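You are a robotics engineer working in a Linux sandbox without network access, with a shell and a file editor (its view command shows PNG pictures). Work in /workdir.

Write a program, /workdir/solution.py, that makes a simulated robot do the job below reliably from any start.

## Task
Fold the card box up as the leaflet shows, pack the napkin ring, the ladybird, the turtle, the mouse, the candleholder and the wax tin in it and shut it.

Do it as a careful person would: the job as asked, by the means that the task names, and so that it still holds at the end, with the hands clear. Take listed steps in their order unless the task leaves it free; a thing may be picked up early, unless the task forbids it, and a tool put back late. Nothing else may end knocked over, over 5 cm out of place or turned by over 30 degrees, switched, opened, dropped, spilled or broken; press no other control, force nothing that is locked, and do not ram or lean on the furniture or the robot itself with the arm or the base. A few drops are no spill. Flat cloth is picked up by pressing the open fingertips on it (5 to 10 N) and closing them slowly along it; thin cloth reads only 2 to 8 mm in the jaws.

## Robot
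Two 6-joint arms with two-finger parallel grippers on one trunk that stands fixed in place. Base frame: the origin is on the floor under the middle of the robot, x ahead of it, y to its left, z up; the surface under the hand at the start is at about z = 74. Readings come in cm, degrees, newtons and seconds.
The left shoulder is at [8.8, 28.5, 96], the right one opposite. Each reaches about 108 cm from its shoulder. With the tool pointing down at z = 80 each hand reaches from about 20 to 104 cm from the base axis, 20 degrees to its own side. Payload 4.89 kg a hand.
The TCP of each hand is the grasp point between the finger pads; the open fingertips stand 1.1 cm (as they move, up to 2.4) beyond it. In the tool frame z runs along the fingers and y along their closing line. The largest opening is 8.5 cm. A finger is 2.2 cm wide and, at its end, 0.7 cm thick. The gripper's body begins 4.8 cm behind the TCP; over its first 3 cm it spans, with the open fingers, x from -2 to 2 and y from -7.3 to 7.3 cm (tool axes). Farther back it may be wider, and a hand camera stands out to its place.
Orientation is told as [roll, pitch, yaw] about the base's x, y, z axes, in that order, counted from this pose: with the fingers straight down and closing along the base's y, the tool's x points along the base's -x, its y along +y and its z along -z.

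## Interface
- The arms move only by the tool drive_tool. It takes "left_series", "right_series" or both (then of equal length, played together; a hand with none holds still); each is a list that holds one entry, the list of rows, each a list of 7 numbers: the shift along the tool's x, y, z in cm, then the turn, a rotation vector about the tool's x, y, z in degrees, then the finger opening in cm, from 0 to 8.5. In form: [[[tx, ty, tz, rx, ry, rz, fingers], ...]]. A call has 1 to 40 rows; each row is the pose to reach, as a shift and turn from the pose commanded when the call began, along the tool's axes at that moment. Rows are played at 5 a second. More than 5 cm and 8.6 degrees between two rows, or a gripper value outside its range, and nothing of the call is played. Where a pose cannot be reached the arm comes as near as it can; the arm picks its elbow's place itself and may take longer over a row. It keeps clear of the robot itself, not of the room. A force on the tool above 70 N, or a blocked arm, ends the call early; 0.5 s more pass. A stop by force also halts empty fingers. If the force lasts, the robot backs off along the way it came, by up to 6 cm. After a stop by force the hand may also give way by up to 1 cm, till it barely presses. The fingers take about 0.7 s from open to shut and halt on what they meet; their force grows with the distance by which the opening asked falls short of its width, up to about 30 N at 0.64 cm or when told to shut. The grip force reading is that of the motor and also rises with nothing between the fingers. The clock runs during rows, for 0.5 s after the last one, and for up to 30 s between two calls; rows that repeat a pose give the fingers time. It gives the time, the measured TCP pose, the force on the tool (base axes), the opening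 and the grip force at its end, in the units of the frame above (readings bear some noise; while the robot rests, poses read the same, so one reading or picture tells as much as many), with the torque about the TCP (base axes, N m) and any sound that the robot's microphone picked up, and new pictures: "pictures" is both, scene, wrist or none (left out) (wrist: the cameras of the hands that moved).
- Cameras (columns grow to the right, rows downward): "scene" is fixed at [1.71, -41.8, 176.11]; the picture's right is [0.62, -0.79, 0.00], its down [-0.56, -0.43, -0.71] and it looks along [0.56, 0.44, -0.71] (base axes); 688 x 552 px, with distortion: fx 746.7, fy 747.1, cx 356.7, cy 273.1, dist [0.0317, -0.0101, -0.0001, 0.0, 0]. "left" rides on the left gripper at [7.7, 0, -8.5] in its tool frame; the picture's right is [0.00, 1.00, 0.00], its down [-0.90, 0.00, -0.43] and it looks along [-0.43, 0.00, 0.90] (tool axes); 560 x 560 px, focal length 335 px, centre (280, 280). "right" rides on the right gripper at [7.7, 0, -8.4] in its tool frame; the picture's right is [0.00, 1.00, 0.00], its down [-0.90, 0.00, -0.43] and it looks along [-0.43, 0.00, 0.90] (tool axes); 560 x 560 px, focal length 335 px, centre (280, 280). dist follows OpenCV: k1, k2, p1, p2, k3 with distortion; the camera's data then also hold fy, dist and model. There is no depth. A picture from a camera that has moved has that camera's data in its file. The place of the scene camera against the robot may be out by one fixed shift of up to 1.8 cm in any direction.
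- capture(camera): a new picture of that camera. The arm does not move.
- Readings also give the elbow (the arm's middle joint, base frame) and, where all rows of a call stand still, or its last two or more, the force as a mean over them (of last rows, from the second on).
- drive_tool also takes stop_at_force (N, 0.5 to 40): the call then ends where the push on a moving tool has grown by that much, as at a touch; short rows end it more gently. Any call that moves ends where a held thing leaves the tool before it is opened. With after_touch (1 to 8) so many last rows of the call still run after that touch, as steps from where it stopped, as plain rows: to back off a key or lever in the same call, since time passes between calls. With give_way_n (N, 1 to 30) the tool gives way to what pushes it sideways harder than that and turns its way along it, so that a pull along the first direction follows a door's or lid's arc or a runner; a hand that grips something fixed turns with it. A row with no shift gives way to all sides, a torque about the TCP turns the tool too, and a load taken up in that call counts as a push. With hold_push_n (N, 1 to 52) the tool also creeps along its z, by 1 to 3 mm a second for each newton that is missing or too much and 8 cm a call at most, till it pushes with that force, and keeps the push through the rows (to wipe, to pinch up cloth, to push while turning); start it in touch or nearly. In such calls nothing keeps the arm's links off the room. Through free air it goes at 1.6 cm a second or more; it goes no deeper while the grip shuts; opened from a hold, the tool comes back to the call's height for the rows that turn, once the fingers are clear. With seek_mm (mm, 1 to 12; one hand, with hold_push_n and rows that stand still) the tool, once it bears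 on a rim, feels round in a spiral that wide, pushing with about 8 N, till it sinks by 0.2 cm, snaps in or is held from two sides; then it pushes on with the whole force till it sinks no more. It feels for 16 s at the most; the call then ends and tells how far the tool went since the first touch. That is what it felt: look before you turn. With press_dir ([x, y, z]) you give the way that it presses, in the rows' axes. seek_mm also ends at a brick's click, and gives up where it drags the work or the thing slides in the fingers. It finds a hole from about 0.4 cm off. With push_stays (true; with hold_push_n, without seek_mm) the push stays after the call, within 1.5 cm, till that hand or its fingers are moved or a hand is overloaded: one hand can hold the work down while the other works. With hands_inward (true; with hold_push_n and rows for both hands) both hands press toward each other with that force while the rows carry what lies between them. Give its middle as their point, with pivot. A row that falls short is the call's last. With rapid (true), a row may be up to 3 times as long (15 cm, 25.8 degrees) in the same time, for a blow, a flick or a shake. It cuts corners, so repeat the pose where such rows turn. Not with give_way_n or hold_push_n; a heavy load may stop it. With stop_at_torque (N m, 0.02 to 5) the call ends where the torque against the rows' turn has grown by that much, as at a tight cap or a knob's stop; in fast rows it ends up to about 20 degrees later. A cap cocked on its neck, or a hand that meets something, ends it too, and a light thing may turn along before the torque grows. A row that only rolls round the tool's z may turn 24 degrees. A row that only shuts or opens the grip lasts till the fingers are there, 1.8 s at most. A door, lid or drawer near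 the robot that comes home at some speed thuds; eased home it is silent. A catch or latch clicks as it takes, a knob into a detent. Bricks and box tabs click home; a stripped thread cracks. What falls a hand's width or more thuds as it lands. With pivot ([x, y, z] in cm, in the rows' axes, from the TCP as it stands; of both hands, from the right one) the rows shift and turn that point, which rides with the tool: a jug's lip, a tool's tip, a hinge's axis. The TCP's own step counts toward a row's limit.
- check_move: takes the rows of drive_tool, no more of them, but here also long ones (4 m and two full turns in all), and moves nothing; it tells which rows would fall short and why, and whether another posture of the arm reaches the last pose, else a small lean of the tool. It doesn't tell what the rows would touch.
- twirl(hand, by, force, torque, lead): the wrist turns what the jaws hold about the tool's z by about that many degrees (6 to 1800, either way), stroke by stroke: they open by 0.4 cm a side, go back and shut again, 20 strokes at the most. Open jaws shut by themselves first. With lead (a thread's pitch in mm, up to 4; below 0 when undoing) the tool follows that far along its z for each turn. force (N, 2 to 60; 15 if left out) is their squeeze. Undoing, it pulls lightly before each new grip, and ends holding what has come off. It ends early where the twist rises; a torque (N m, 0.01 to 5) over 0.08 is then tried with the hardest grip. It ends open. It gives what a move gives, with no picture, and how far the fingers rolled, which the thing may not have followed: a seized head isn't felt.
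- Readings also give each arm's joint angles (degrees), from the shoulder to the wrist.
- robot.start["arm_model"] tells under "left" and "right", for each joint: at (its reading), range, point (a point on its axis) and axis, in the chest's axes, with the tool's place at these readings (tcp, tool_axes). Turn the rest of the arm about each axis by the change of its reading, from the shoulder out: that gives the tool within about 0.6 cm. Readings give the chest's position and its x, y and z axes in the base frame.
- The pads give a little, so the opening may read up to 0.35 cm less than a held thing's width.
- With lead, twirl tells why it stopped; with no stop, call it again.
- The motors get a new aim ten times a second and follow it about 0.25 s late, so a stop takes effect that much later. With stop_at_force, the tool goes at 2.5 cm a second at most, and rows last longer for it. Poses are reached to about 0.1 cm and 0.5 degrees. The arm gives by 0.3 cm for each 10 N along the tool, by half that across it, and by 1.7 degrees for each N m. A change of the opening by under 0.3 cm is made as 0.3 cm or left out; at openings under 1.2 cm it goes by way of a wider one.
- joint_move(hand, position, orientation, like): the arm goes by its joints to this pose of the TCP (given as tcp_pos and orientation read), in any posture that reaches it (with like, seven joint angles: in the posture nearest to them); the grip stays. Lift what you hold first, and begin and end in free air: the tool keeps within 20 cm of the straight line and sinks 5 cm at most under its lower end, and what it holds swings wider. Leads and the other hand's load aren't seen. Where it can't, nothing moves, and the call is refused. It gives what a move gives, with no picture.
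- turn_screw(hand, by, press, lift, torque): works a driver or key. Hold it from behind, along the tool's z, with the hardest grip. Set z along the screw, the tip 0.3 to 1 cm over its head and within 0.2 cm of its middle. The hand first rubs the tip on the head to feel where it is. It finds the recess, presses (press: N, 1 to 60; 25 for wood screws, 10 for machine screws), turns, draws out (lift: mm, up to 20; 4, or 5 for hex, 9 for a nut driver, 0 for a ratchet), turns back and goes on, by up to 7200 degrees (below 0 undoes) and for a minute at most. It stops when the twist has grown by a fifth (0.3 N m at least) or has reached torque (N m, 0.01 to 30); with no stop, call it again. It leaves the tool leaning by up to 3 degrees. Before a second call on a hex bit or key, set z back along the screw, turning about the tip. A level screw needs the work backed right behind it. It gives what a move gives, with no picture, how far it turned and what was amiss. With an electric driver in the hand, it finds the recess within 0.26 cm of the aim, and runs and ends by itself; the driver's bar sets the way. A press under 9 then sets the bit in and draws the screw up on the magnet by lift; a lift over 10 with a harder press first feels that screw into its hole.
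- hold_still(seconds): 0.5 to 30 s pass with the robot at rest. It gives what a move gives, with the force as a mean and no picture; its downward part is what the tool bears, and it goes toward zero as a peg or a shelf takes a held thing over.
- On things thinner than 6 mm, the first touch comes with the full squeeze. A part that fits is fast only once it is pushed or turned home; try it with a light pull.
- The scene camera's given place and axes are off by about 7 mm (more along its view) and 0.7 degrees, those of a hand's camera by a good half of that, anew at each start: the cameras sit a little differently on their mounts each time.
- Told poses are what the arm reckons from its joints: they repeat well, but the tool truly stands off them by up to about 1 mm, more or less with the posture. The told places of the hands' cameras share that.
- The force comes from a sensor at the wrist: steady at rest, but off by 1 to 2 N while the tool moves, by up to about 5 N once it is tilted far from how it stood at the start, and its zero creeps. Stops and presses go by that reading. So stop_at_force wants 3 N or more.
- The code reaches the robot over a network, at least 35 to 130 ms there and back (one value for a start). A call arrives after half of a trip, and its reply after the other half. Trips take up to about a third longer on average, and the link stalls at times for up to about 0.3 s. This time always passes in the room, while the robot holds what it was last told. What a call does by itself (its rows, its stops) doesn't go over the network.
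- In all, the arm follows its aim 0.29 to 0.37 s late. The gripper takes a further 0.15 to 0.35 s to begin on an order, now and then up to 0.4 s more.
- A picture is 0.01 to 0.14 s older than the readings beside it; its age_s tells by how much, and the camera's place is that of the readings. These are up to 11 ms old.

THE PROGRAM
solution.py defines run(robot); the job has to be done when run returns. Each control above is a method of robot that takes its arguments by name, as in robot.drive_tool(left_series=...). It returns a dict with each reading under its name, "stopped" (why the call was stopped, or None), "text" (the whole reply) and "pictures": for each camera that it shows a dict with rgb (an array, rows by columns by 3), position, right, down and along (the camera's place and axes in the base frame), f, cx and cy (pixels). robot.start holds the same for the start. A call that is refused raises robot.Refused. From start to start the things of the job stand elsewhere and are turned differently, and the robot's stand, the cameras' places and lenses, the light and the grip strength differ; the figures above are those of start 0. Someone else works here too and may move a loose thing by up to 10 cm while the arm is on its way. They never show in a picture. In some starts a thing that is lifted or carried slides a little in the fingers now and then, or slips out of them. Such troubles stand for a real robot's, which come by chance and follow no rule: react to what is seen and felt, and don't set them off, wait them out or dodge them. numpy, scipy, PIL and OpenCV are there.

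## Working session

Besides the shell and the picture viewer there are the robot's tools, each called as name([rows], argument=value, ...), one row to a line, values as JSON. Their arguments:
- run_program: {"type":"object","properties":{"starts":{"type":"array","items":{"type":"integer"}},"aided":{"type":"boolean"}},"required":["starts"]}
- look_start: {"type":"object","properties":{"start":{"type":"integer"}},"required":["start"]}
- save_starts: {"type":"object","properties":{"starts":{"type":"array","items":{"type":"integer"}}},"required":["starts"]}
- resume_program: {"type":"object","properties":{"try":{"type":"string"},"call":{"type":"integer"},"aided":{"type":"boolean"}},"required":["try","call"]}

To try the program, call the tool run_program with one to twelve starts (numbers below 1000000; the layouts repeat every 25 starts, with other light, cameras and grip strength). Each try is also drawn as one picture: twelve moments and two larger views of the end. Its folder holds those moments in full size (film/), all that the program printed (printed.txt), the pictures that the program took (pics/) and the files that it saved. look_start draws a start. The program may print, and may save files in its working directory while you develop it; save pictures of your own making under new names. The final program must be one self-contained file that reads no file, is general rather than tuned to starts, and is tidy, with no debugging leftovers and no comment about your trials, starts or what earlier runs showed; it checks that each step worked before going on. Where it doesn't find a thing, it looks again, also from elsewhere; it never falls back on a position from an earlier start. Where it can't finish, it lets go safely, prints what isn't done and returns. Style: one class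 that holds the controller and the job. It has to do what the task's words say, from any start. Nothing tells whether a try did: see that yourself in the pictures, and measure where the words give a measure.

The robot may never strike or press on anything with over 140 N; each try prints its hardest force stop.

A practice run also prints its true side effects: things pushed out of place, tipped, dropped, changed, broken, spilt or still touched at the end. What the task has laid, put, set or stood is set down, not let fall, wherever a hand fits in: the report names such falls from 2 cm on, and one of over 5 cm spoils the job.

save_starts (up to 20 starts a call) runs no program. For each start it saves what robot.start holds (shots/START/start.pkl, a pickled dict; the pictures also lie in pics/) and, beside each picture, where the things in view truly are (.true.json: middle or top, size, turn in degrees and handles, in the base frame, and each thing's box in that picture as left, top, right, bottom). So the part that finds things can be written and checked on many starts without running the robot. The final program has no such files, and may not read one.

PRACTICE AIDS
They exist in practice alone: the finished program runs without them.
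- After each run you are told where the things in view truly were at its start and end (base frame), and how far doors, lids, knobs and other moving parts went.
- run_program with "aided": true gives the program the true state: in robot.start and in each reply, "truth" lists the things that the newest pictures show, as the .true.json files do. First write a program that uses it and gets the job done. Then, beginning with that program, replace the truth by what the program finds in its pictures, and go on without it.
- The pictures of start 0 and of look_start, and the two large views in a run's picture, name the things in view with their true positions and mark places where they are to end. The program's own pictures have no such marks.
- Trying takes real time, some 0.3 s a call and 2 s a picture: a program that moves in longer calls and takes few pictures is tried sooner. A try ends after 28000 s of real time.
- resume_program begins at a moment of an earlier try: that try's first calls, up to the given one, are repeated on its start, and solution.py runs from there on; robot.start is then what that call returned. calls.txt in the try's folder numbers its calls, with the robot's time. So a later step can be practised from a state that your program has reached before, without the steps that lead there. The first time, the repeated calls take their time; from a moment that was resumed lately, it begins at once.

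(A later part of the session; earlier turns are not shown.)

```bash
            self.go(hand, *[arc(angle, radius) for angle in np.linspace(start, end, 7)[1:]])
            pushed = felt() @ unit(end)
            if pushed < 3:
                break
            radius += np.clip((pushed - push) / 30, -0.1, 0.05)
        self.go(hand, spot(length + 0.2, length * np.sin(np.radians(end))), spot(length + 1.6, 2), step=1)
        if end < top:
            raise RuntimeError("the flap slipped off the fingers")

    def crease(self, hand, hinge, out, length, yaw, top):
        """Takes a started flap over to the angle top and holds it there; it springs back to about 0.58 of it."""
        hinge, out = np.array(hinge, float), np.array(out, float)

        def spot(r, z):
            return self.at(*(hinge + out * r), z, yaw)

        def arc(angle):
            radial, back = unit(angle), unit(angle - 90)
            if angle <= 90:
                r, z = length * radial + 0.15 * back + [0, 0.15]
                return spot(r + np.interp(angle, [20, 60], [0.9, 1.0]),
                            max(0.15, z - np.interp(angle, [20, 60], [1.5, 1.9])))
            depth = length - np.interp(angle, [90, 130], [1.9, 0.9])
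            return spot(*(depth * radial + max(0, 0.75 * back[0] - back[1]) * back + [0.45, 0.15]))

        self.go(hand, spot(length + 1.9, 2), spot(length + 1.9, 0.15), step=2)
        self.go(hand, *map(arc, np.arange(20, top, 4)), arc(top), step=0.5)
        self.wait(4)
        self.go(hand, *map(arc, np.linspace(top, 80, 6)), spot(2.5, length + 3))

    def fold_flap(self, name, spot, hold, top, rest):
        """Stands a side, a wing or the lid's flap up with the left hand, working at spot on its hinge."""
        _, _, out, corners = PANELS[name]
        length = max(np.subtract(corners, spot) @ out) - 0.02
        yaw = -90 if out[0] else 0
        look = partial(self.inspect, "left", 0, min(spot[1], 21) + 3.5, -90)
        self.brace(*hold, against=np.multiply(out, -5))
        look({name: self.fold[name]})
        if self.fold[name] < 35:
            self.lift_edge("left", spot, out, length, yaw, 48 if length > 4.5 else 56)
            self.fold[name] = 0.0
        else:
            self.travel("left", self.at(*np.add(spot, np.multiply(out, length + 1.9)), 3, yaw), 7)
        self.crease("left", spot, out, length, yaw, top)
        self.fold[name] = rest
        ears = {name.replace("side", end): -30 for end in ("front ear", "back ear") if "side" in name}
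        self.fold.update(ears)
        look({name: rest, **ears})
        if self.fold[name] < rest - 9:
            raise RuntimeError(f"the {name} stands at only {self.fold[name]:.0f} degrees")

    def swing_ear(self, hand, name):
        """Pushes an ear round into the box with the side of the shut fingers."""
        su, sv = SIDES[name.split()[0]], PANELS[name][2][1]
        hinge = np.array([9.15 * su, 8.32 * sv])
        lean = self.leaned(hand, self.at(*(hinge + [4.2 * su, 3 * sv]), 7))[4:6]
        axes = spin(-UP * self.box[2]) @ attitude(posed(UP, self.box[2], lean))
        corners = np.array([(x * a, y * b, -back) for a in (-1, 1) for b in (-1, 1) for x, y, back in (
            (1.1, 0.65, 0), (1.1, 0.65, 3.6), (0.75, 1.3, 1), (0.75, 1.3, 3.6))]) @ axes[:2].T

        def arc(angle, z=1.0):
            c, s = unit(angle)
            radial, normal = np.array([-su * s, sv * c]), np.array([su * c, sv * s])
            centre = hinge + 3.4 * radial + (0.15 + max(-corners @ normal)) * normal
            return posed(np.r_[to_world(self.box, centre), self.table + z], self.box[2], lean)

        self.travel(hand, arc(-58), 7)
        self.go(hand, *map(arc, np.linspace(-58, 157, 20)), *[arc(157)] * 16)
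        self.go(hand, *map(arc, np.linspace(157, 65, 6)), arc(65, 7))
        self.fold[name] = 88.0

    def fold_ears(self, end):
        """Folds both back ears with the left hand or both front ears with the right."""
        names = [f"{side} {end} ear" for side in SIDES]
        if end == "back":
            hand, look = "left", partial(self.inspect, "left", 0, 6, -90)
            self.brace(0, -5)
        else:
            hand, look = "right", partial(self.inspect, "right", 3, -9, 0)
            self.hold_for_front()
        look({name: self.fold[name] for name in names})
        for name in names:
            if self.fold[name] < 65:
                self.swing_ear(hand, name)
        look({name: self.fold[name] for name in names})
        if min(self.fold[name] for name in names) < 65:
            raise RuntimeError(f"a {end} ear still stands out")

    def hold_for_front(self):
        self.travel("right", self.leaned("right", self.at(0, -17, 14)))
        self.hold("left", self.at(0, 5, CARD, -90, 20, 90, jaw=2), against=(0, -5))

    def fold_front(self):
        """Raises the front wall, rolls the inner wall over the ears and squeezes its tabs into their slots."""
        look = partial(self.inspect, "right", 3, -11, 0)
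        self.hold_for_front()
        look()
        self.lift_edge("right", (0, -13.7), (0, -1), 5.2, 0, 55, 14)
        self.fold.update(rim=14.0, inner=2.0)
        look()

        def pusher(v, z, jaw=0):
            return self.at(0, v - 8.65, z, 0, 2, 90, jaw, jaw / 2 + 0.65)

        self.travel("right", pusher(-11.4, 2.5), 7)
        self.go("right", pusher(-11.4, 0.15), step=1)
        self.tare("right")
        for v in np.arange(-10.6, -9, 0.2):
            self.go("right", pusher(v, 0.15), step=0.3)
            if self.force("right") @ self.along(0, -1, 0) > 4:
                break
        else:
            raise RuntimeError("the front wall's edge is not felt")
        rising = [(v + 9.88 - r * c, max(0.1, 0.15 + r * s - below)) for (c, s), r, below in (
            (unit(20), 9.75, 1.6), (unit(30), 9.65, 1.6), (unit(40), 9.6, 1.8), (unit(52), 9.6, 2.1),
            (unit(65), 9.6, 2.3))]
        over = [(-2.2, 7.3), (0, 7.8, 1.5), (2, 7.6, 3), (3.3, 6.8, 4.6), (4.2, 5.2, 4.6)]
        self.go("right", *[pusher(*mark) for mark in rising + over], step=0.4)

        # The outer finger backs the front wall while the inner one rolls the inner wall down.
        for angle, down, outer in ((10, 7, -9.3), (25, 9, -9.0), (40, 9, -8.85), (52, 8, -8.85),
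                                   (62, 6, -8.85), (70, 2, -8.85)):
            c, s = unit(angle)
            inner = -7.96 + 4 * c + 0.15 * s
            pose = self.at(0, (inner + outer) / 2, 4.97 - 4 * s + 0.15 * c, jaw=inner - outer)
            self.go("right", shifted(pose, -self.give("right", UP * down)), step=0.3)
        self.sounds = ""
        for jaw, z in ((1.8, 1.3), (1.3, 1.5), (0.9, 1.3)):
            self.go("right", *[opened(self.at(0, -8.3, z, jaw=1.2), jaw)] * 4)
        clicks = self.sounds.count("click")
        self.grip("right", 3)
        self.go("right", self.at(0, -8.3, 8, jaw=3))
        self.fold.update(front=90.0, rim=82.0, inner=97.0)
        self.inspect("right", 3, -3, 0, {"front": 90})
        if self.fold["front"] < 80:
            raise RuntimeError(f"the front wall does not stay up ({clicks} tabs heard)")

    def hold_front_wall(self):
        self.hold("right", self.at(0, -7.9, WALL - 0.15, 0, 40, -90), 15)

    def raise_back(self):
        """Takes the lid by its flap and swings it up about the back wall's hinge, creasing that."""
        look = partial(self.inspect, "left", 0, 16, -90, height=27)
        self.hold_front_wall()
        look({"back": self.fold["back"]})
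        flap = self.fold["flap"]

        def pinch(angle, jaw, off=0.0):
            v, z = to_world((8.65, 0.15, angle), [21.11, 0] + (2.2 + off) * unit(flap))
            return opened(self.at(0, v, z, 0, angle + flap - 90, -90), jaw)

        start = self.fold["back"] + self.fold["lid"]
        if start < 15:
            self.travel("left", pinch(start, 2.5, 5), 12)
            self.go("left", pinch(start, 2.5), step=2)
            self.grip("left", 0)
            self.go("left", *[pinch(angle, 0) for angle in np.linspace(start, 70, 18)])
            self.wait(2)
            self.go("left", *[pinch(angle, 0) for angle in np.linspace(70, 28, 8)])
            self.grip("left", 3)
            self.go("left", pinch(28, 3, 6))
            self.fold["back"] = 22.0
            look({"back": 22})
        if self.fold["back"] + self.fold["lid"] < 15:
            raise RuntimeError("the back wall does not stay up")

    def shut_lid(self):
        """The left hand brings the lid over and backs the back wall; the right tucks the flap in."""
        jaw = 7.0
        self.hold_front_wall()
        self.inspect("left", 0, 16, -90, height=27)
        flap = self.fold["flap"]

        def under(angle):
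            """One finger under the lid; it slides toward the hinge as the hand opens."""
            width = np.interp(angle, [58, 85], [0, jaw])
            back = min(angle - np.interp(angle, [20, 70], [0, 8]), 90)
            reach = np.interp(angle, [55, 98, 140], [13.7, 6.3, 6.6])
            clear = 0.15 + 0.33 * abs(unit(-48) @ unit(angle - 90))
            v, z = [8.65, 0.15] + 4.82 * unit(back) + reach * unit(angle) + clear * unit(angle - 90)
            return self.at(0, v, z, 0, 48, 90, width, -width / 2 - 0.33)

        def astride(angle):
            """One finger on the lid, the other behind the back wall."""
            c, s = unit(angle)
            lean = 180 - angle + np.degrees(np.arcsin((0.15 - 0.15 * s - 0.97 * c) / jaw))
            return self.at(0, 8.8, 4.0, 0, lean, 90, jaw, jaw / 2)

        def tuck(angle, fold, depth=2.8, off=0.0):
            """The right fingertip on the flap's outer face."""
            v, z = ([8.65, 4.97] + 16.29 * unit(angle) + depth * unit(angle + fold)
                    + (0.15 + off) * unit(angle + fold - 90))
            return self.at(0, v, z, 0, 40, -90, across=0.45)

        self.travel("left", self.at(0, 35, 8, 0, 48, 90), 19)
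        self.go("left", self.at(0, 32, 1.5, 0, 48, 90), self.at(0, 26.5, 1.5, 0, 48, 90))
        self.go("left", *map(under, np.linspace(10, 138, 43)[1:]), astride(142), astride(145))
        self.fold.update(back=90.0, lid=55.0)
        self.go("right", shifted(self.aim["right"], UP), self.at(0, -16, 9, 0, 40, -90))
        self.go("left", *map(astride, np.linspace(145, 162, 6)))
        self.go("right", self.at(0, -14, 13, 0, 40, -90), tuck(162, flap, off=1.5))
        self.go("right", *[tuck(162, fold) for fold in np.linspace(flap, 110, 14)])
        for angle, fold, depth in ((165, 107, 2.8), (167, 104, 2.7), (170, 100, 1.9), (173, 97, 1.1)):
            self.play({"left": [astride(angle)], "right": [tuck(angle, fold, depth)]}, step=0.25, swing=1)
        self.go("right", self.at(0, -11, 7, 0, 40, -90), step=1)
        self.go("left", astride(176), astride(179), swing=1)
        self.go("right", self.at(0, -10, 9, 0, 40, -90), self.at(0, -7.2, 7, 0, 40, -90))
        self.go("right", self.at(0, -7.2, 5.0, 0, 40, -90), step=0.2)
        self.go("left", self.at(0, 9.8, 4.5, 0, 15, 90, jaw, jaw / 2), self.at(0, 14, 20, jaw=jaw))
        self.go("right", shifted(self.aim["right"], UP))
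        self.fold.update(back=88.0, lid=92.0, flap=87.0)
        self.check_shut()

    def check_shut(self):
        views = []
        for hand, other, pose in (("left", "right", (0, 4, 24, -90)), ("right", "left", (8, -2, 24, 0))):
            self.park(other)
            views.append(self.view_from(hand, self.at(*pose, jaw=OPEN)))
        self.guess_fold(views, "lid", [92, *range(0, 90, 6)])
        self.guess_fold(views, "flap", [87, 60])
        self.fit_box(views, unsure=["lid"])
        if self.fold["back"] + self.fold["lid"] < 175:
            raise RuntimeError("the lid does not stay shut")

E
cat > src/f_pack.py <<'E'
    # ------------------------------------------------------------------ handling the things

    def floor_under(self, place):
        """The height over the table of what a thing stands on."""
        return CARD if gap(to_local(self.box, place[:2]), 9.2, 8.7) < 0 else 0.0

    def obstacles(self, name):
        """Plane points of the low things other than this one, and of the box's standing panels."""
        walls = self.box_points()
        low = np.vstack([self.clutter, self.thing_points(self.things.keys() - {name})])
        return low, walls[walls[:, 2] > self.table + 3, :2]

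    @staticmethod
    def finger_room(place, jaw, low, walls):
        """The room left round the fingers when they stand at place (x, y, yaw) with this opening."""
        return min(gap(to_local(place, low), 1.1, jaw / 2 + 1.2).min(initial=9),
                   gap(to_local(place, walls), 1.5, jaw / 2 + 2.2).min(initial=9))

    def clear_of_tall(self, pose):
        """Whether the hand's body and camera keep off the table and off the leaflets, which lean away."""
        parts = np.array([(0, 7.3, -5), (0, -7.3, -5), (9.5, 2.5, -8.4), (9.5, -2.5, -8.4), (-5.5, 0, -10)])
        parts = pose[:3] + parts @ attitude(pose).T - UP * self.table
        feet = parts[:, :2] - np.outer(parts[:, 2], [0.45, 0])
        return parts[:, 2].min() > 5.5 and np.linalg.norm(self.tall[:, None] - feet, axis=2).min(initial=9) > 1.5

    def plan_grasp(self, name, square):
        """The best hand and pose to take a thing, and its width in the jaws; None if there is none.

        A square grasp, as packing needs, is across the thing's width with the right hand upright.
        """
        thing, place = THINGS[name], self.things[name]
        period = {"oval": 180, "hexagon": 60}.get(thing["shape"], 15)
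        low, walls = self.obstacles(name)
        options = []
        for hand in ["right"] if square else HANDS:
            for yaw in place[2] + np.arange(-360, 361, 15):
                skew = wrap(yaw - place[2], period)
                span = np.hypot(*(unit(skew)[::-1] * thing["size"]))
                room = self.finger_room(np.r_[place[:2], yaw], span + 0.7, low, walls)
                if room < 0 or (square and abs(skew) > 1):
                    continue
                way = unit(yaw) * np.sign(unit(yaw) @ (self.shoulder(hand)[:2] - place[:2]))
                jaw = min(span + 0.7 + 2 * np.clip(room - 0.3, 0, 0.8), OPEN)
                for lean in [0] if square else range(0, 46, 3):
                    sine = np.sin(np.radians(lean))
                    tip = np.r_[place[:2] - way * sine, self.table + self.floor_under(place) + 0.45 + 0.8 * sine]
                    pose = opened(posed(tip, yaw, way * lean, span), jaw)
                    if self.reaches(hand, pose, 0.4) and self.clear_of_tall(pose):
                        cost = abs(skew) / 15 + lean / 10 + 4 * max(0, 1.2 - room) + (hand == "left")
                        options.append((cost + abs(yaw - self.aim[hand][3]) / 200, hand, pose, span))
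                        break
        return min(options, key=lambda option: option[0])[1:] if options else None

    def pick(self, name, square):
        """Looks at a thing from just over it and takes it. Gives the hand, or None if it can't be taken so."""
        period = {"oval": 180, "hexagon": 60}.get(THINGS[name]["shape"], 1)
        settled = False
        for _ in range(5):
            grasp = self.plan_grasp(name, square)
            if grasp is None:
                return None
            if settled:
                break
            hand, pose, _ = grasp
            other = HANDS[hand == "left"]
            if np.linalg.norm(self.aim[other][:2] - pose[:2]) < 40:
                self.park(other)
            view = self.view_from(hand, shifted(pose, -11 * attitude(pose)[:, 2]), 11)
            before = self.things[name]
            score, place = self.find(name, view, before, 3.0, self.floor_under(before))
            if score < 0.5:
                raise RuntimeError(f"the {name} is not where it was")
            self.things[name] = place
            settled = np.linalg.norm(place[:2] - before[:2]) < 1 and abs(wrap(place[2] - before[2], period)) < 13
        hand, pose, span = grasp
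        self.travel(hand, shifted(pose, -6 * attitude(pose)[:, 2]), 7)
        self.go(hand, self.aim[hand])
        if self.go(hand, pose, step=0.5, guard=6):
            raise RuntimeError(f"the fingers met something on the way to the {name}")
        width = self.grip(hand, 0)
        if abs(width - span) > (1.0 if square else 2.2):
            raise RuntimeError(f"the {name} is not properly in the fingers")
        self.carried = hand, self.aim[hand].copy()
        return hand

    def carry(self, hand, goal):
        """Carries what the hand holds low over the table, higher over walls, and sets it down at the goal."""
        start, rest = self.aim[hand], self.carried[1][2]
        steps = int(np.linalg.norm(goal[:2] - start[:2]) + abs(goal[3] - start[3]) / 7) + 2
        path = np.linspace(start, goal, steps)
        hurdles = np.vstack([self.box_points() - UP * self.table, np.c_[self.clutter, np.full(len(self.clutter), 4)]])
        tips = np.array([fingertip(pose)[:2] for pose in path])
        near = np.linalg.norm(tips[:, None] - hurdles[:, :2], axis=2) < 5.5
        heights = np.where(near, hurdles[:, 2], 2.1).max(1).clip(2.1) + 1.0
        heights = (heights - 1.5 * np.linalg.norm(tips[:, None] - tips, axis=2)).max(1)
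        path[:, 2] = rest + heights
        self.go(hand, *[self.leaned(hand, pose) for pose in path], step=1.5)
        if self.reply[hand + "_width"] < 1.5:
            raise RuntimeError("the thing has slipped out")
        if (self.go(hand, shifted(goal, 1.2 * UP), step=0.5, guard=5)
                or (self.go(hand, shifted(goal, -0.6 * UP), step=0.12, guard=3.5)
                    and self.aim[hand][2] > goal[2] + 1.0)):
            raise RuntimeError("the thing met something on its way down")
        self.release(hand)

    def release(self, hand):
        self.carried = None
        self.grip(hand, self.reply[hand + "_width"] + 0.75)
        self.go(hand, self.leaned(hand, shifted(self.aim[hand], -7 * attitude(self.aim[hand])[:, 2])), step=2)

    def moved_grasp(self, hand, name, place):
        """The pose that has the held thing at place (x, y, yaw)."""
        pose, was = self.aim[hand], self.things[name]
        turn = place[2] - was[2]
        rise = self.floor_under(place) - self.floor_under(was)
        return np.r_[to_world(place, to_local(was, pose[:2])), pose[2] + rise, pose[3] + turn,
                     to_world((0, 0, turn), pose[4:6]), pose[6]]

    def set_aside(self, name, zones):
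        """Moves a thing to a free spot outside the zones where the right hand can take it squarely."""
        spots = self.grid(0, 1.0, (self.outline[:, 0].min(), -50), (95, 10))[..., :2].reshape(-1, 2)
        low, _ = self.obstacles(name)
        margin = np.min([np.linalg.norm(spots[:, None] - low, axis=2).min(1, initial=9) - 5.5,
                         self.inside_table(spots) - 4.5,
                         87 - np.linalg.norm(spots - self.shoulder("right")[:2], axis=1),
                         *[self.zone_gaps(*zone, spots) - 3.8 for zone in zones]], axis=0)
        spot = spots[np.argmax(np.minimum(margin, 0) - 0.02 * np.linalg.norm(spots - self.things[name][:2], axis=1))]
        hand = self.pick(name, square=False)
        if hand is None:
            raise RuntimeError(f"the {name} can't be taken")
        places = [np.r_[spot, self.things[name][2] + turn] for turn in sorted(range(-90, 91, 15), key=abs)]
        place = next((p for p in places if self.reaches(hand, self.moved_grasp(hand, name, p))), places[0])
        self.carry(hand, self.leaned(hand, self.moved_grasp(hand, name, place)))
        self.things[name] = place

    def choose_slot(self, name):
        """The thing's own place in the box, or the nearest one that the packed things leave free."""
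        length, width = THINGS[name]["size"]
        u, v, yaw = THINGS[name]["slot"]
        others = to_local(self.box, self.thing_points([
            other for other, place in self.things.items() if other != name and self.floor_under(place)]))

        def cost(slot):
            half = np.array([length, width] if slot[2] == 0 else [width, length]) / 2
            fingers = np.array([1.5, width / 2 + 2.6] if slot[2] == 0 else [width / 2 + 2.6, 1.5])
            offset = np.abs(np.subtract(slot[:2], (0, 0.2)))
            local = to_local(slot, others)
            room = min(*([8.1, 7.3] - offset - half), *([9.0, 8.0] - offset - fingers),
                       gap(local, (length - width) / 2, 0).min(initial=9) - width / 2 - 0.2,
                       gap(local, 1.1, width / 2 + 1.3).min(initial=9))
            return 20 * max(0, 0.2 - room) + np.hypot(slot[0] - u, slot[1] - v) + (slot[2] != yaw)

        return min((np.array([u + du, v + dv, turn]) for du in np.arange(-12, 12, 0.3)
                    for dv in np.arange(-9, 9, 0.3) for turn in (0, 90) if max(abs(u + du), abs(v + dv)) < 6.5),
                   key=cost)

    def review_contents(self, names):
        """Looks into the box and notes which of these things lie in it."""
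        view = self.inspect("right", 4, 0, 0, height=19)
        for name in names:
            score, place = self.find(name, view, self.box, 8.0, CARD)
            self.packed = [other for other in self.packed if other != name]
            if score > 0.45:
                self.things[name] = place
                self.packed.append(name)

    def pack(self, name):
        self.park("left")
        if name not in self.things:
            raise RuntimeError(f"the {name} is not seen")
        hand = self.pick(name, square=True)
        if hand is None and not self.floor_under(self.things[name]):
            self.set_aside(name, [(STAGES["lid"]["clear"], [self.box])])
            hand = self.pick(name, square=True)
        if hand:
            slot = self.choose_slot(name)
            yaw = self.box[2] + slot[2]
            turn = wrap(yaw - self.aim[hand][3], 180)
            places = [np.r_[to_world(self.box, slot[:2]), self.things[name][2] + turn + extra]
                      for extra in (0, -180, 180)]
            place = next(p for p in places if abs(self.posture(hand, self.moved_grasp(hand, name, p))[1]) < 165)
            self.carry(hand, self.leaned(hand, self.moved_grasp(hand, name, place)))
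            self.things[name] = place
        self.review_contents([*self.packed, name])
        if name not in self.packed:
            raise RuntimeError(f"the {name} is not in the box")

E
cat > src/g_job.py <<'E'
    # ------------------------------------------------------------------ the job

    def let_go(self):
        """Puts back what is still held and takes both hands up."""
        if self.carried:
            hand, taken = self.carried
            if self.reply[hand + "_width"] > 1.5:
                try:
                    self.carry(hand, taken)
                except RuntimeError:
                    self.release(hand)
            self.carried = None
        for hand in HANDS:
            if self.reply[hand + "_width"] > 0.15:
                self.grip(hand, self.reply[hand + "_width"] + 0.8)
        for hand in sorted(HANDS, key=lambda hand: self.force(hand)[2]):
            self.go(hand, self.raised(hand, self.aim[hand], 12), step=2)

    def steps(self):
        """The job, in order: what each step does, the stage it belongs to and how it is done."""
        steps = [("find the blank", None, self.calibrate)]
        steps += [(f"stand the {side} side up", "tray",
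                   partial(self.fold_flap, side + " side", (9.15 * sign, 2.5), (-2 * sign, -2), 165, 90.0))
                  for side, sign in SIDES.items()]
        steps += [(f"fold the {end} ears in", "tray", partial(self.fold_ears, end)) for end in ("back", "front")]
        steps += [("roll the front wall over", "tray", self.fold_front)]
        steps += [(f"stand the {side} wing up", "lid",
                   partial(self.fold_flap, side + " wing", (8.7 * sign, 23.5), (-2 * sign, 19), 160, 92.0))
                  for side, sign in SIDES.items()]
        # The flap is creased only so far that its spring will hold the lid shut.
        steps += [("stand the lid's flap up", "lid", partial(self.fold_flap, "flap", (0, 29.76), (0, 20), 103, 58.0))]
        steps += [("raise the back wall", "lid", self.raise_back)]
        steps += [(f"pack the {name}", "lid", partial(self.pack, name)) for name in THINGS]
        return steps + [("shut the lid", "lid", self.shut_lid)]

    def insist(self, what, stage, action):
        """Does a step, looking again and retrying if it goes wrong. Tells whether it was done."""
        for attempt in range(5):
            try:
                if attempt:
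                    self.let_go()
                if stage and (attempt or stage != self.stage):
                    self.take_station(stage)
                action()
                return True
            except (RuntimeError, self.robot.Refused) as trouble:
                print(f"Trying to {what}: {trouble}.")
        return False

    def work(self):
        steps = self.steps()
        while steps and self.insist(*steps[0]):
            steps.pop(0)
        try:
            self.let_go()
            for hand in HANDS:
                self.park(hand)
        except (RuntimeError, self.robot.Refused) as trouble:
            print(f"Taking the hands away: {trouble}.")
        print("Not done: " + "; ".join(step[0] for step in steps) + "." if steps else "The box is packed and shut.")


def run(robot):
    BoxPacker(robot).work()
E
cat > src/dev.py <<'E'


# ---- development wrapper
import pickle, builtins, traceback, time as _t
np.set_printoptions(suppress=True, linewidth=220, precision=2)
_L = open('log.txt', 'w')
def print(*a):
    _L.write(' '.join(str(x) for x in a) + '\n'); _L.flush()
class Proxy:
    def __init__(s, r): s.r = r; s.n = 0; s.start = r.start; s.Refused = r.Refused; s.T = {}; s.truth = []; s.maxf = 0; s.note(r.start)
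    def note(s, r):
        if r.get('truth'): s.truth = r['truth']
        for t in r.get('truth', []): s.T[t['name']] = t
    def __getattr__(s, k):
        def f(**kw):
            s.n += 1; r = getattr(s.r, k)(**kw); s.note(r)
            if k != 'capture':
                if r['stopped'] and 'stop_at_force' not in kw: print('   STOP', s.n, r['stopped'])
                x = [l for l in r['text'].split('\n') if l and not l.startswith(('time', 'left_', 'right_', 'chest', 'truth', 'stopped'))]
                if x and not (r['stopped'] and 'stop_at_force' in kw): print('   TEXT', s.n, ' | '.join(x)[:260])
                F = max(np.linalg.norm(r[h + '_force']) for h in HANDS)
                if F > 48: print('   FORCE', s.n, r['left_force'], r['right_force'])
            return r
        return f
def short(n): return ''.join(w[0] for w in n.split()).upper() if ' ' in n else n
KEYS = ['aim', 'zero', 'mount', 'carried', 'table', 'outline', 'clutter', 'tall', 'box', 'fold', 'stage', 'things', 'packed', 'arms']
class Dev(BoxPacker):
    views = 0
    def tr(s):
        p = s.robot; b = p.T.get('card box')
        if not b: return ''
        a = ' '.join('%s=%.0f' % (short(t['name'][9:]), t['now']) for t in sorted(p.truth, key=lambda t: t['name']) if 'now' in t and abs(t['now']) > 0.6)
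        return 'err %s | %s%s' % (np.r_[to_local(np.r_[b['centre'][:2], b['yaw']], s.box[:2]), s.box[2] - b['yaw']], a, ' TILT %s' % b['tilt'] if b['tilt'] else '')
    def head(s): return '#%d t%.0f' % (s.robot.n, s.reply['time'])
    def sorted_view(s, hand, pic):
        v = BoxPacker.sorted_view(hand, pic); v['rgb'] = pic['rgb']; return v
    def fit_box(s, views, *a, **k):
        try: BoxPacker.fit_box(s, views, *a, **k)
        except RuntimeError:
            print('  ', s.head(), 'FIT FAILED', s.box, s.tr())
            pickle.dump(({k: getattr(s, k) for k in KEYS}, views), open('failfit%d.pkl' % s.robot.n, 'wb')); raise
        if VERBOSE or k.get('table_spread'): print('  ', s.head(), 'fit', s.box, ' '.join('%s=%.0f' % (short(n), s.fold[n]) for n in k.get('unsure', ())), 'z%.2f' % s.table if k.get('table_spread') else '', s.tr())
    def find(s, name, view, near=None, *a):
        sc, p = BoxPacker.find(s, name, view, near, *a); t = s.robot.T.get(name)
        if near is not None and (VERBOSE > 1 or sc < 0.6 or (VERBOSE and name not in s.packed)): print('  ', s.head(), 'find', name, '%.2f' % sc, p, ('err %s %.0f z%.1f tilt %s' % (p[:2] - t['centre'][:2], wrap(p[2] - t['yaw'], 180), t['centre'][2], t['tilt'])) if t else '')
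        return sc, p
    def survey(s):
        BoxPacker.survey(s); print('  ', s.head(), 'survey', s.box, 'edge %.1f' % s.outline[:, 0].min(), *['%s(%.0f,%.0f)' % (n[0], *p[:2]) for n, p in s.things.items()])
        pickle.dump({k: getattr(s, k) for k in KEYS}, open('survey%d.pkl' % s.robot.n, 'wb'))
    def drag(s, route):
        print('  ', s.head(), 'drag', route[0], route[len(route) // 2], route[-1], len(route)); BoxPacker.drag(s, route)
    def pick(s, name, square):
        h = BoxPacker.pick(s, name, square)
        if h and (VERBOSE or not square): print('  ', s.head(), 'picked', name, h, 'sq' if square else 'any', s.aim[h], 'w', s.reply[h + '_width'])
        return h
    def release(s, h):
        if VERBOSE: print('  ', s.head(), 'release', np.r_[to_local(s.box, fingertip(s.aim[h])[:2]), s.aim[h][2] - s.carried[1][2]], s.aim[h][3:6], 'w', s.reply[h + '_width'], 'F', s.reply[h + '_force'])
        BoxPacker.release(s, h)
    def drive(s, hands, rows, **o):
        r = BoxPacker.drive(s, hands, rows, **o)
        if VERBOSE > 2 or (r and 'short' in r): print('     ', s.head(), r or '', *['%s%s F%s g%.2f' % (h[0], np.r_[to_local(s.box, fingertip(s.measured(h, 0))[:2]), fingertip(s.measured(h, 0))[2] - s.table], np.round(spin(-UP * s.box[2]) @ s.force(h), 1), s.reply[h + '_width']) for h in hands], s.tr().split('|')[-1])
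        return r
    def insist(s, what, stage, action):
        if s.skip and what != s.skip: return True
        s.skip = None
        if STOP and what.startswith(STOP): s.skip = 'never'; return True
        print(s.head(), what); pickle.dump((what, {k: getattr(s, k) for k in KEYS}), open('state%d.pkl' % s.robot.n, 'wb'))
        return BoxPacker.insist(s, what, stage, action)
def run(robot):
    p = Proxy(robot); t0 = _t.time()
    if RESUME:
        what, st = pickle.load(open('/workdir/runs/%s/state%d.pkl' % RESUME, 'rb')); p.start = dict(robot.start, arm_model=st['arms']); p.n = RESUME[1]
        if 'left_tcp_pos' not in p.start or 'chest position' not in p.start: p.start = dict(robot.hold_still(seconds=0.5), arm_model=st['arms']); p.n += 1
    s = Dev(p); s.skip = None
    if RESUME: s.__dict__.update(st); s.skip = what
    try: s.work()
    except Exception: print(traceback.format_exc())
    print(s.head(), 'real %.0f' % (_t.time() - t0), s.tr())
E
cat > mk <<'E'
#!/bin/bash
# ./mk            final program
# ./mk dev VERBOSE STOP [rundir call]
cd /workdir; cat src/[a-g]_*.py > solution.py
if [ "$1" = dev ]; then
  R=None; [ -n "$4" ] && R="('$4', $5)"
  printf "\nVERBOSE = ${2:-0}\nSTOP = \"${3}\"\nRESUME = $R\n" >> solution.py; cat src/dev.py >> solution.py
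fi
python3 -m py_compile solution.py && wc -l solution.py
E
chmod +x mk; ./mk; cat > offline.py <<'E'
import glob,geo,col,pickle,time,sys
exec(''.join(open(f).read() for f in sorted(glob.glob('/workdir/src/[a-g]_*.py'))))
np.set_printoptions(suppress=True,precision=2,linewidth=220)
class R: pass
def mk(k):
    r=R(); r.start=pickle.load(open('shots/%d/start.pkl'%(k%25),'rb')); return BoxPacker(r)
def draw(s,route=None,goal=None,stage='tray'):
    im=np.full((510,840,3),60,np.uint8); P=lambda p:np.round((np.asarray(p)[...,::-1]*[-1,-1]+[75,125])*6).astype(np.int32)
    cv2.fillPoly(im,[P(s.outline)],(60,110,60))
    for p in s.clutter: cv2.circle(im,tuple(P(p).tolist()),3,(200,200,200),-1)
    for p in s.tall: cv2.circle(im,tuple(P(p).tolist()),2,(255,100,0),-1)
    for p in s.thing_points(s.things): cv2.circle(im,tuple(P(p).tolist()),2,(0,255,255),-1)
    for b,c in ([(x,(120,120,160)) for x in route[::4]] if route is not None else [])+[(s.box,(0,160,255))]+([(goal,(255,255,255))] if goal is not None else []):
        for f in s.faces(s.frames(b,s.fold))[::2]: cv2.polylines(im,[P(f[:,:2])],True,c,1)
    return im
if __name__=='__main__':
    ims=[]
    for k in (0,1,2,4,5,6,9,11,12,16,20,22):
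        s=mk(k); t0=time.time()
        fs=[f for f in sorted(glob.glob('runs/038_start%d/pics/*.png'%k)) if 'scene' not in f]
        vs=[s.sorted_view('left' if 'left' in f else 'right',geo.load(f)) for f in fs]; hv=vs[2:6]
        s.search_box(hv); s.fit_box(hv,(14,8,4,3),table_spread=2.0); s.fit_box(vs[2:],table_spread=2.0); z=s.table; s.table=74; s.fit_box(vs[2:],table_spread=0.01)
        T=col.truth(k); b=T['card box']; s.find_things(hv); s.map_table(hv)
        print(k,s.box-[*b['centre'][:2],b['yaw']],'z%.2f'%z,'edge',s.outline[:,0].min(),[round(float(np.linalg.norm(s.things[n][:2]-T[n]['centre'][:2])),1) if n in s.things and n in T else n for n in THINGS],end=' ')
        g=s.choose_station('tray'); r=s.plan_route('tray',g)
        print(s.suits('tray',s.box),g,len(r),s.in_way(STAGES['tray']['body'],r)|s.in_way(STAGES['tray']['clear'],[g]),s.choose_station('lid'),'%.0fs'%(time.time()-t0))
        for n in s.things:
            if not s.plan_grasp(n,True):
                x=s.plan_grasp(n,False); print('    ',n,s.things[n],x and (x[0],x[1][3:],round(float(x[2]),1)))
        ims.append(draw(s,r,g))
    import mont; mont.mont(ims,3,0.75,'v/a.png')
E
python3 offline.py
```

```text
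1267 solution.py
0 [-0.04 -0.01  0.2 ] z73.93 edge 59.0 [0.3, 0.2, 0.4, 0.1, 0.0, 0.1] False [69.7 23.   0. ] 17 {'napkin ring'} [69.7 12.   0. ] 5s
     ladybird [99.   -4.25 15.  ] ('right', array([ 15.  , -23.18,  -6.21,   5.3 ]), 3.0)
1 [0.22 0.03 0.11] z74.14 edge 59.5 [0.1, 0.5, 0.5, 0.8, 0.4, 0.4] False [70.2 10.   0. ] 16 set() [70.2 10.   0. ] 5s
2 [ 0.07  0.13 -0.42] z73.91 edge 59.0 ['napkin ring', 0.4, 0.2, 0.3, 0.7, 0.3] False [69.7 19.   0. ] 11 set() [69.7 11.   0. ] 5s
     candleholder [97.5 -4.5 15. ] ('right', array([ 15.  , -20.28,  -5.44,   5.9 ]), 3.6)
     turtle [ 94.5  -19.75  45.  ] ('right', array([45.  , -2.12, -2.12,  5.6 ]), 3.3)
4 [0.06 0.13 0.22] z74.07 edge 59.5 ['napkin ring', 0.2, 0.2, 0.4, 0.3, 0.3] False [70.2 10.   0. ] 17 set() [70.2 10.   0. ] 5s
     mouse [ 97.75 -21.75  60.  ] ('right', array([ 60.  ,  -6.  , -10.39,   5.4 ]), 3.1)
5 [-0.11  0.08  0.11] z73.95 edge 59.0 [0.3, 0.3, 0.2, 0.1, 0.1, 0.2] False [69.7 18.   0. ] 13 set() [69.7 10.   0. ] 4s
     ladybird [ 89.75  -2.   165.  ] ('right', array([-15.  ,  -5.8 ,   1.55,   5.3 ]), 3.0)
     napkin ring [ 92.75 -10.     0.  ] ('right', array([ 0. , -6. , -0. ,  6.4]), 4.1)
     turtle [97.    0.75 90.  ] ('right', array([-120.  ,  -15.  ,  -25.98,    6.41]), 4.1)
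6 [ 0.17  0.04 -0.45] z74.07 edge 59.5 [0.1, 0.4, 0.2, 0.3, 'candleholder', 'wax tin'] False [70.2 10.   0. ] 18 set() [70.2 10.   0. ] 4s
9 [-0.04  0.06 -0.34] z74.00 edge 59.0 [0.1, 0.3, 0.2, 0.0, 0.5, 'wax tin'] False [69.7 23.   0. ] 26 set() [69.7 15.   0. ] 4s
     candleholder [95.5 -4.5 30. ] ('right', array([ 30.  , -12.99,  -7.5 ,   5.9 ]), 3.6)
11 [-0.11 -0.02 -0.16] z74.10 edge 64.0 [0.1, 0.3, 0.2, 0.3, 0.3, 0.1] False [74.7 10.   0. ] 12 set() [74.7  9.   0. ] 4s
     ladybird [101.75 -22.25 165.  ] ('right', array([-15.  , -20.28,   5.44,   5.3 ]), 3.0)
     turtle [ 99.75 -31.     0.  ] ('right', array([ 0. , -9. , -0. ,  5.6]), 3.3)Traceback (most recent call last):
  File "/workdir/offline.py", line 21, in <module>
    vs=[s.sorted_view('left' if 'left' in f else 'right',geo.load(f)) for f in fs]; hv=vs[2:6]
        ~~~~~~~~~~~~~^^^^^^^^^^^^^^^^^^^^^^^^^^^^^^^^^^^^^^^^^^^^^^^^
  File "<string>", line 352, in sorted_view
RuntimeError: the picture does not show the table
```

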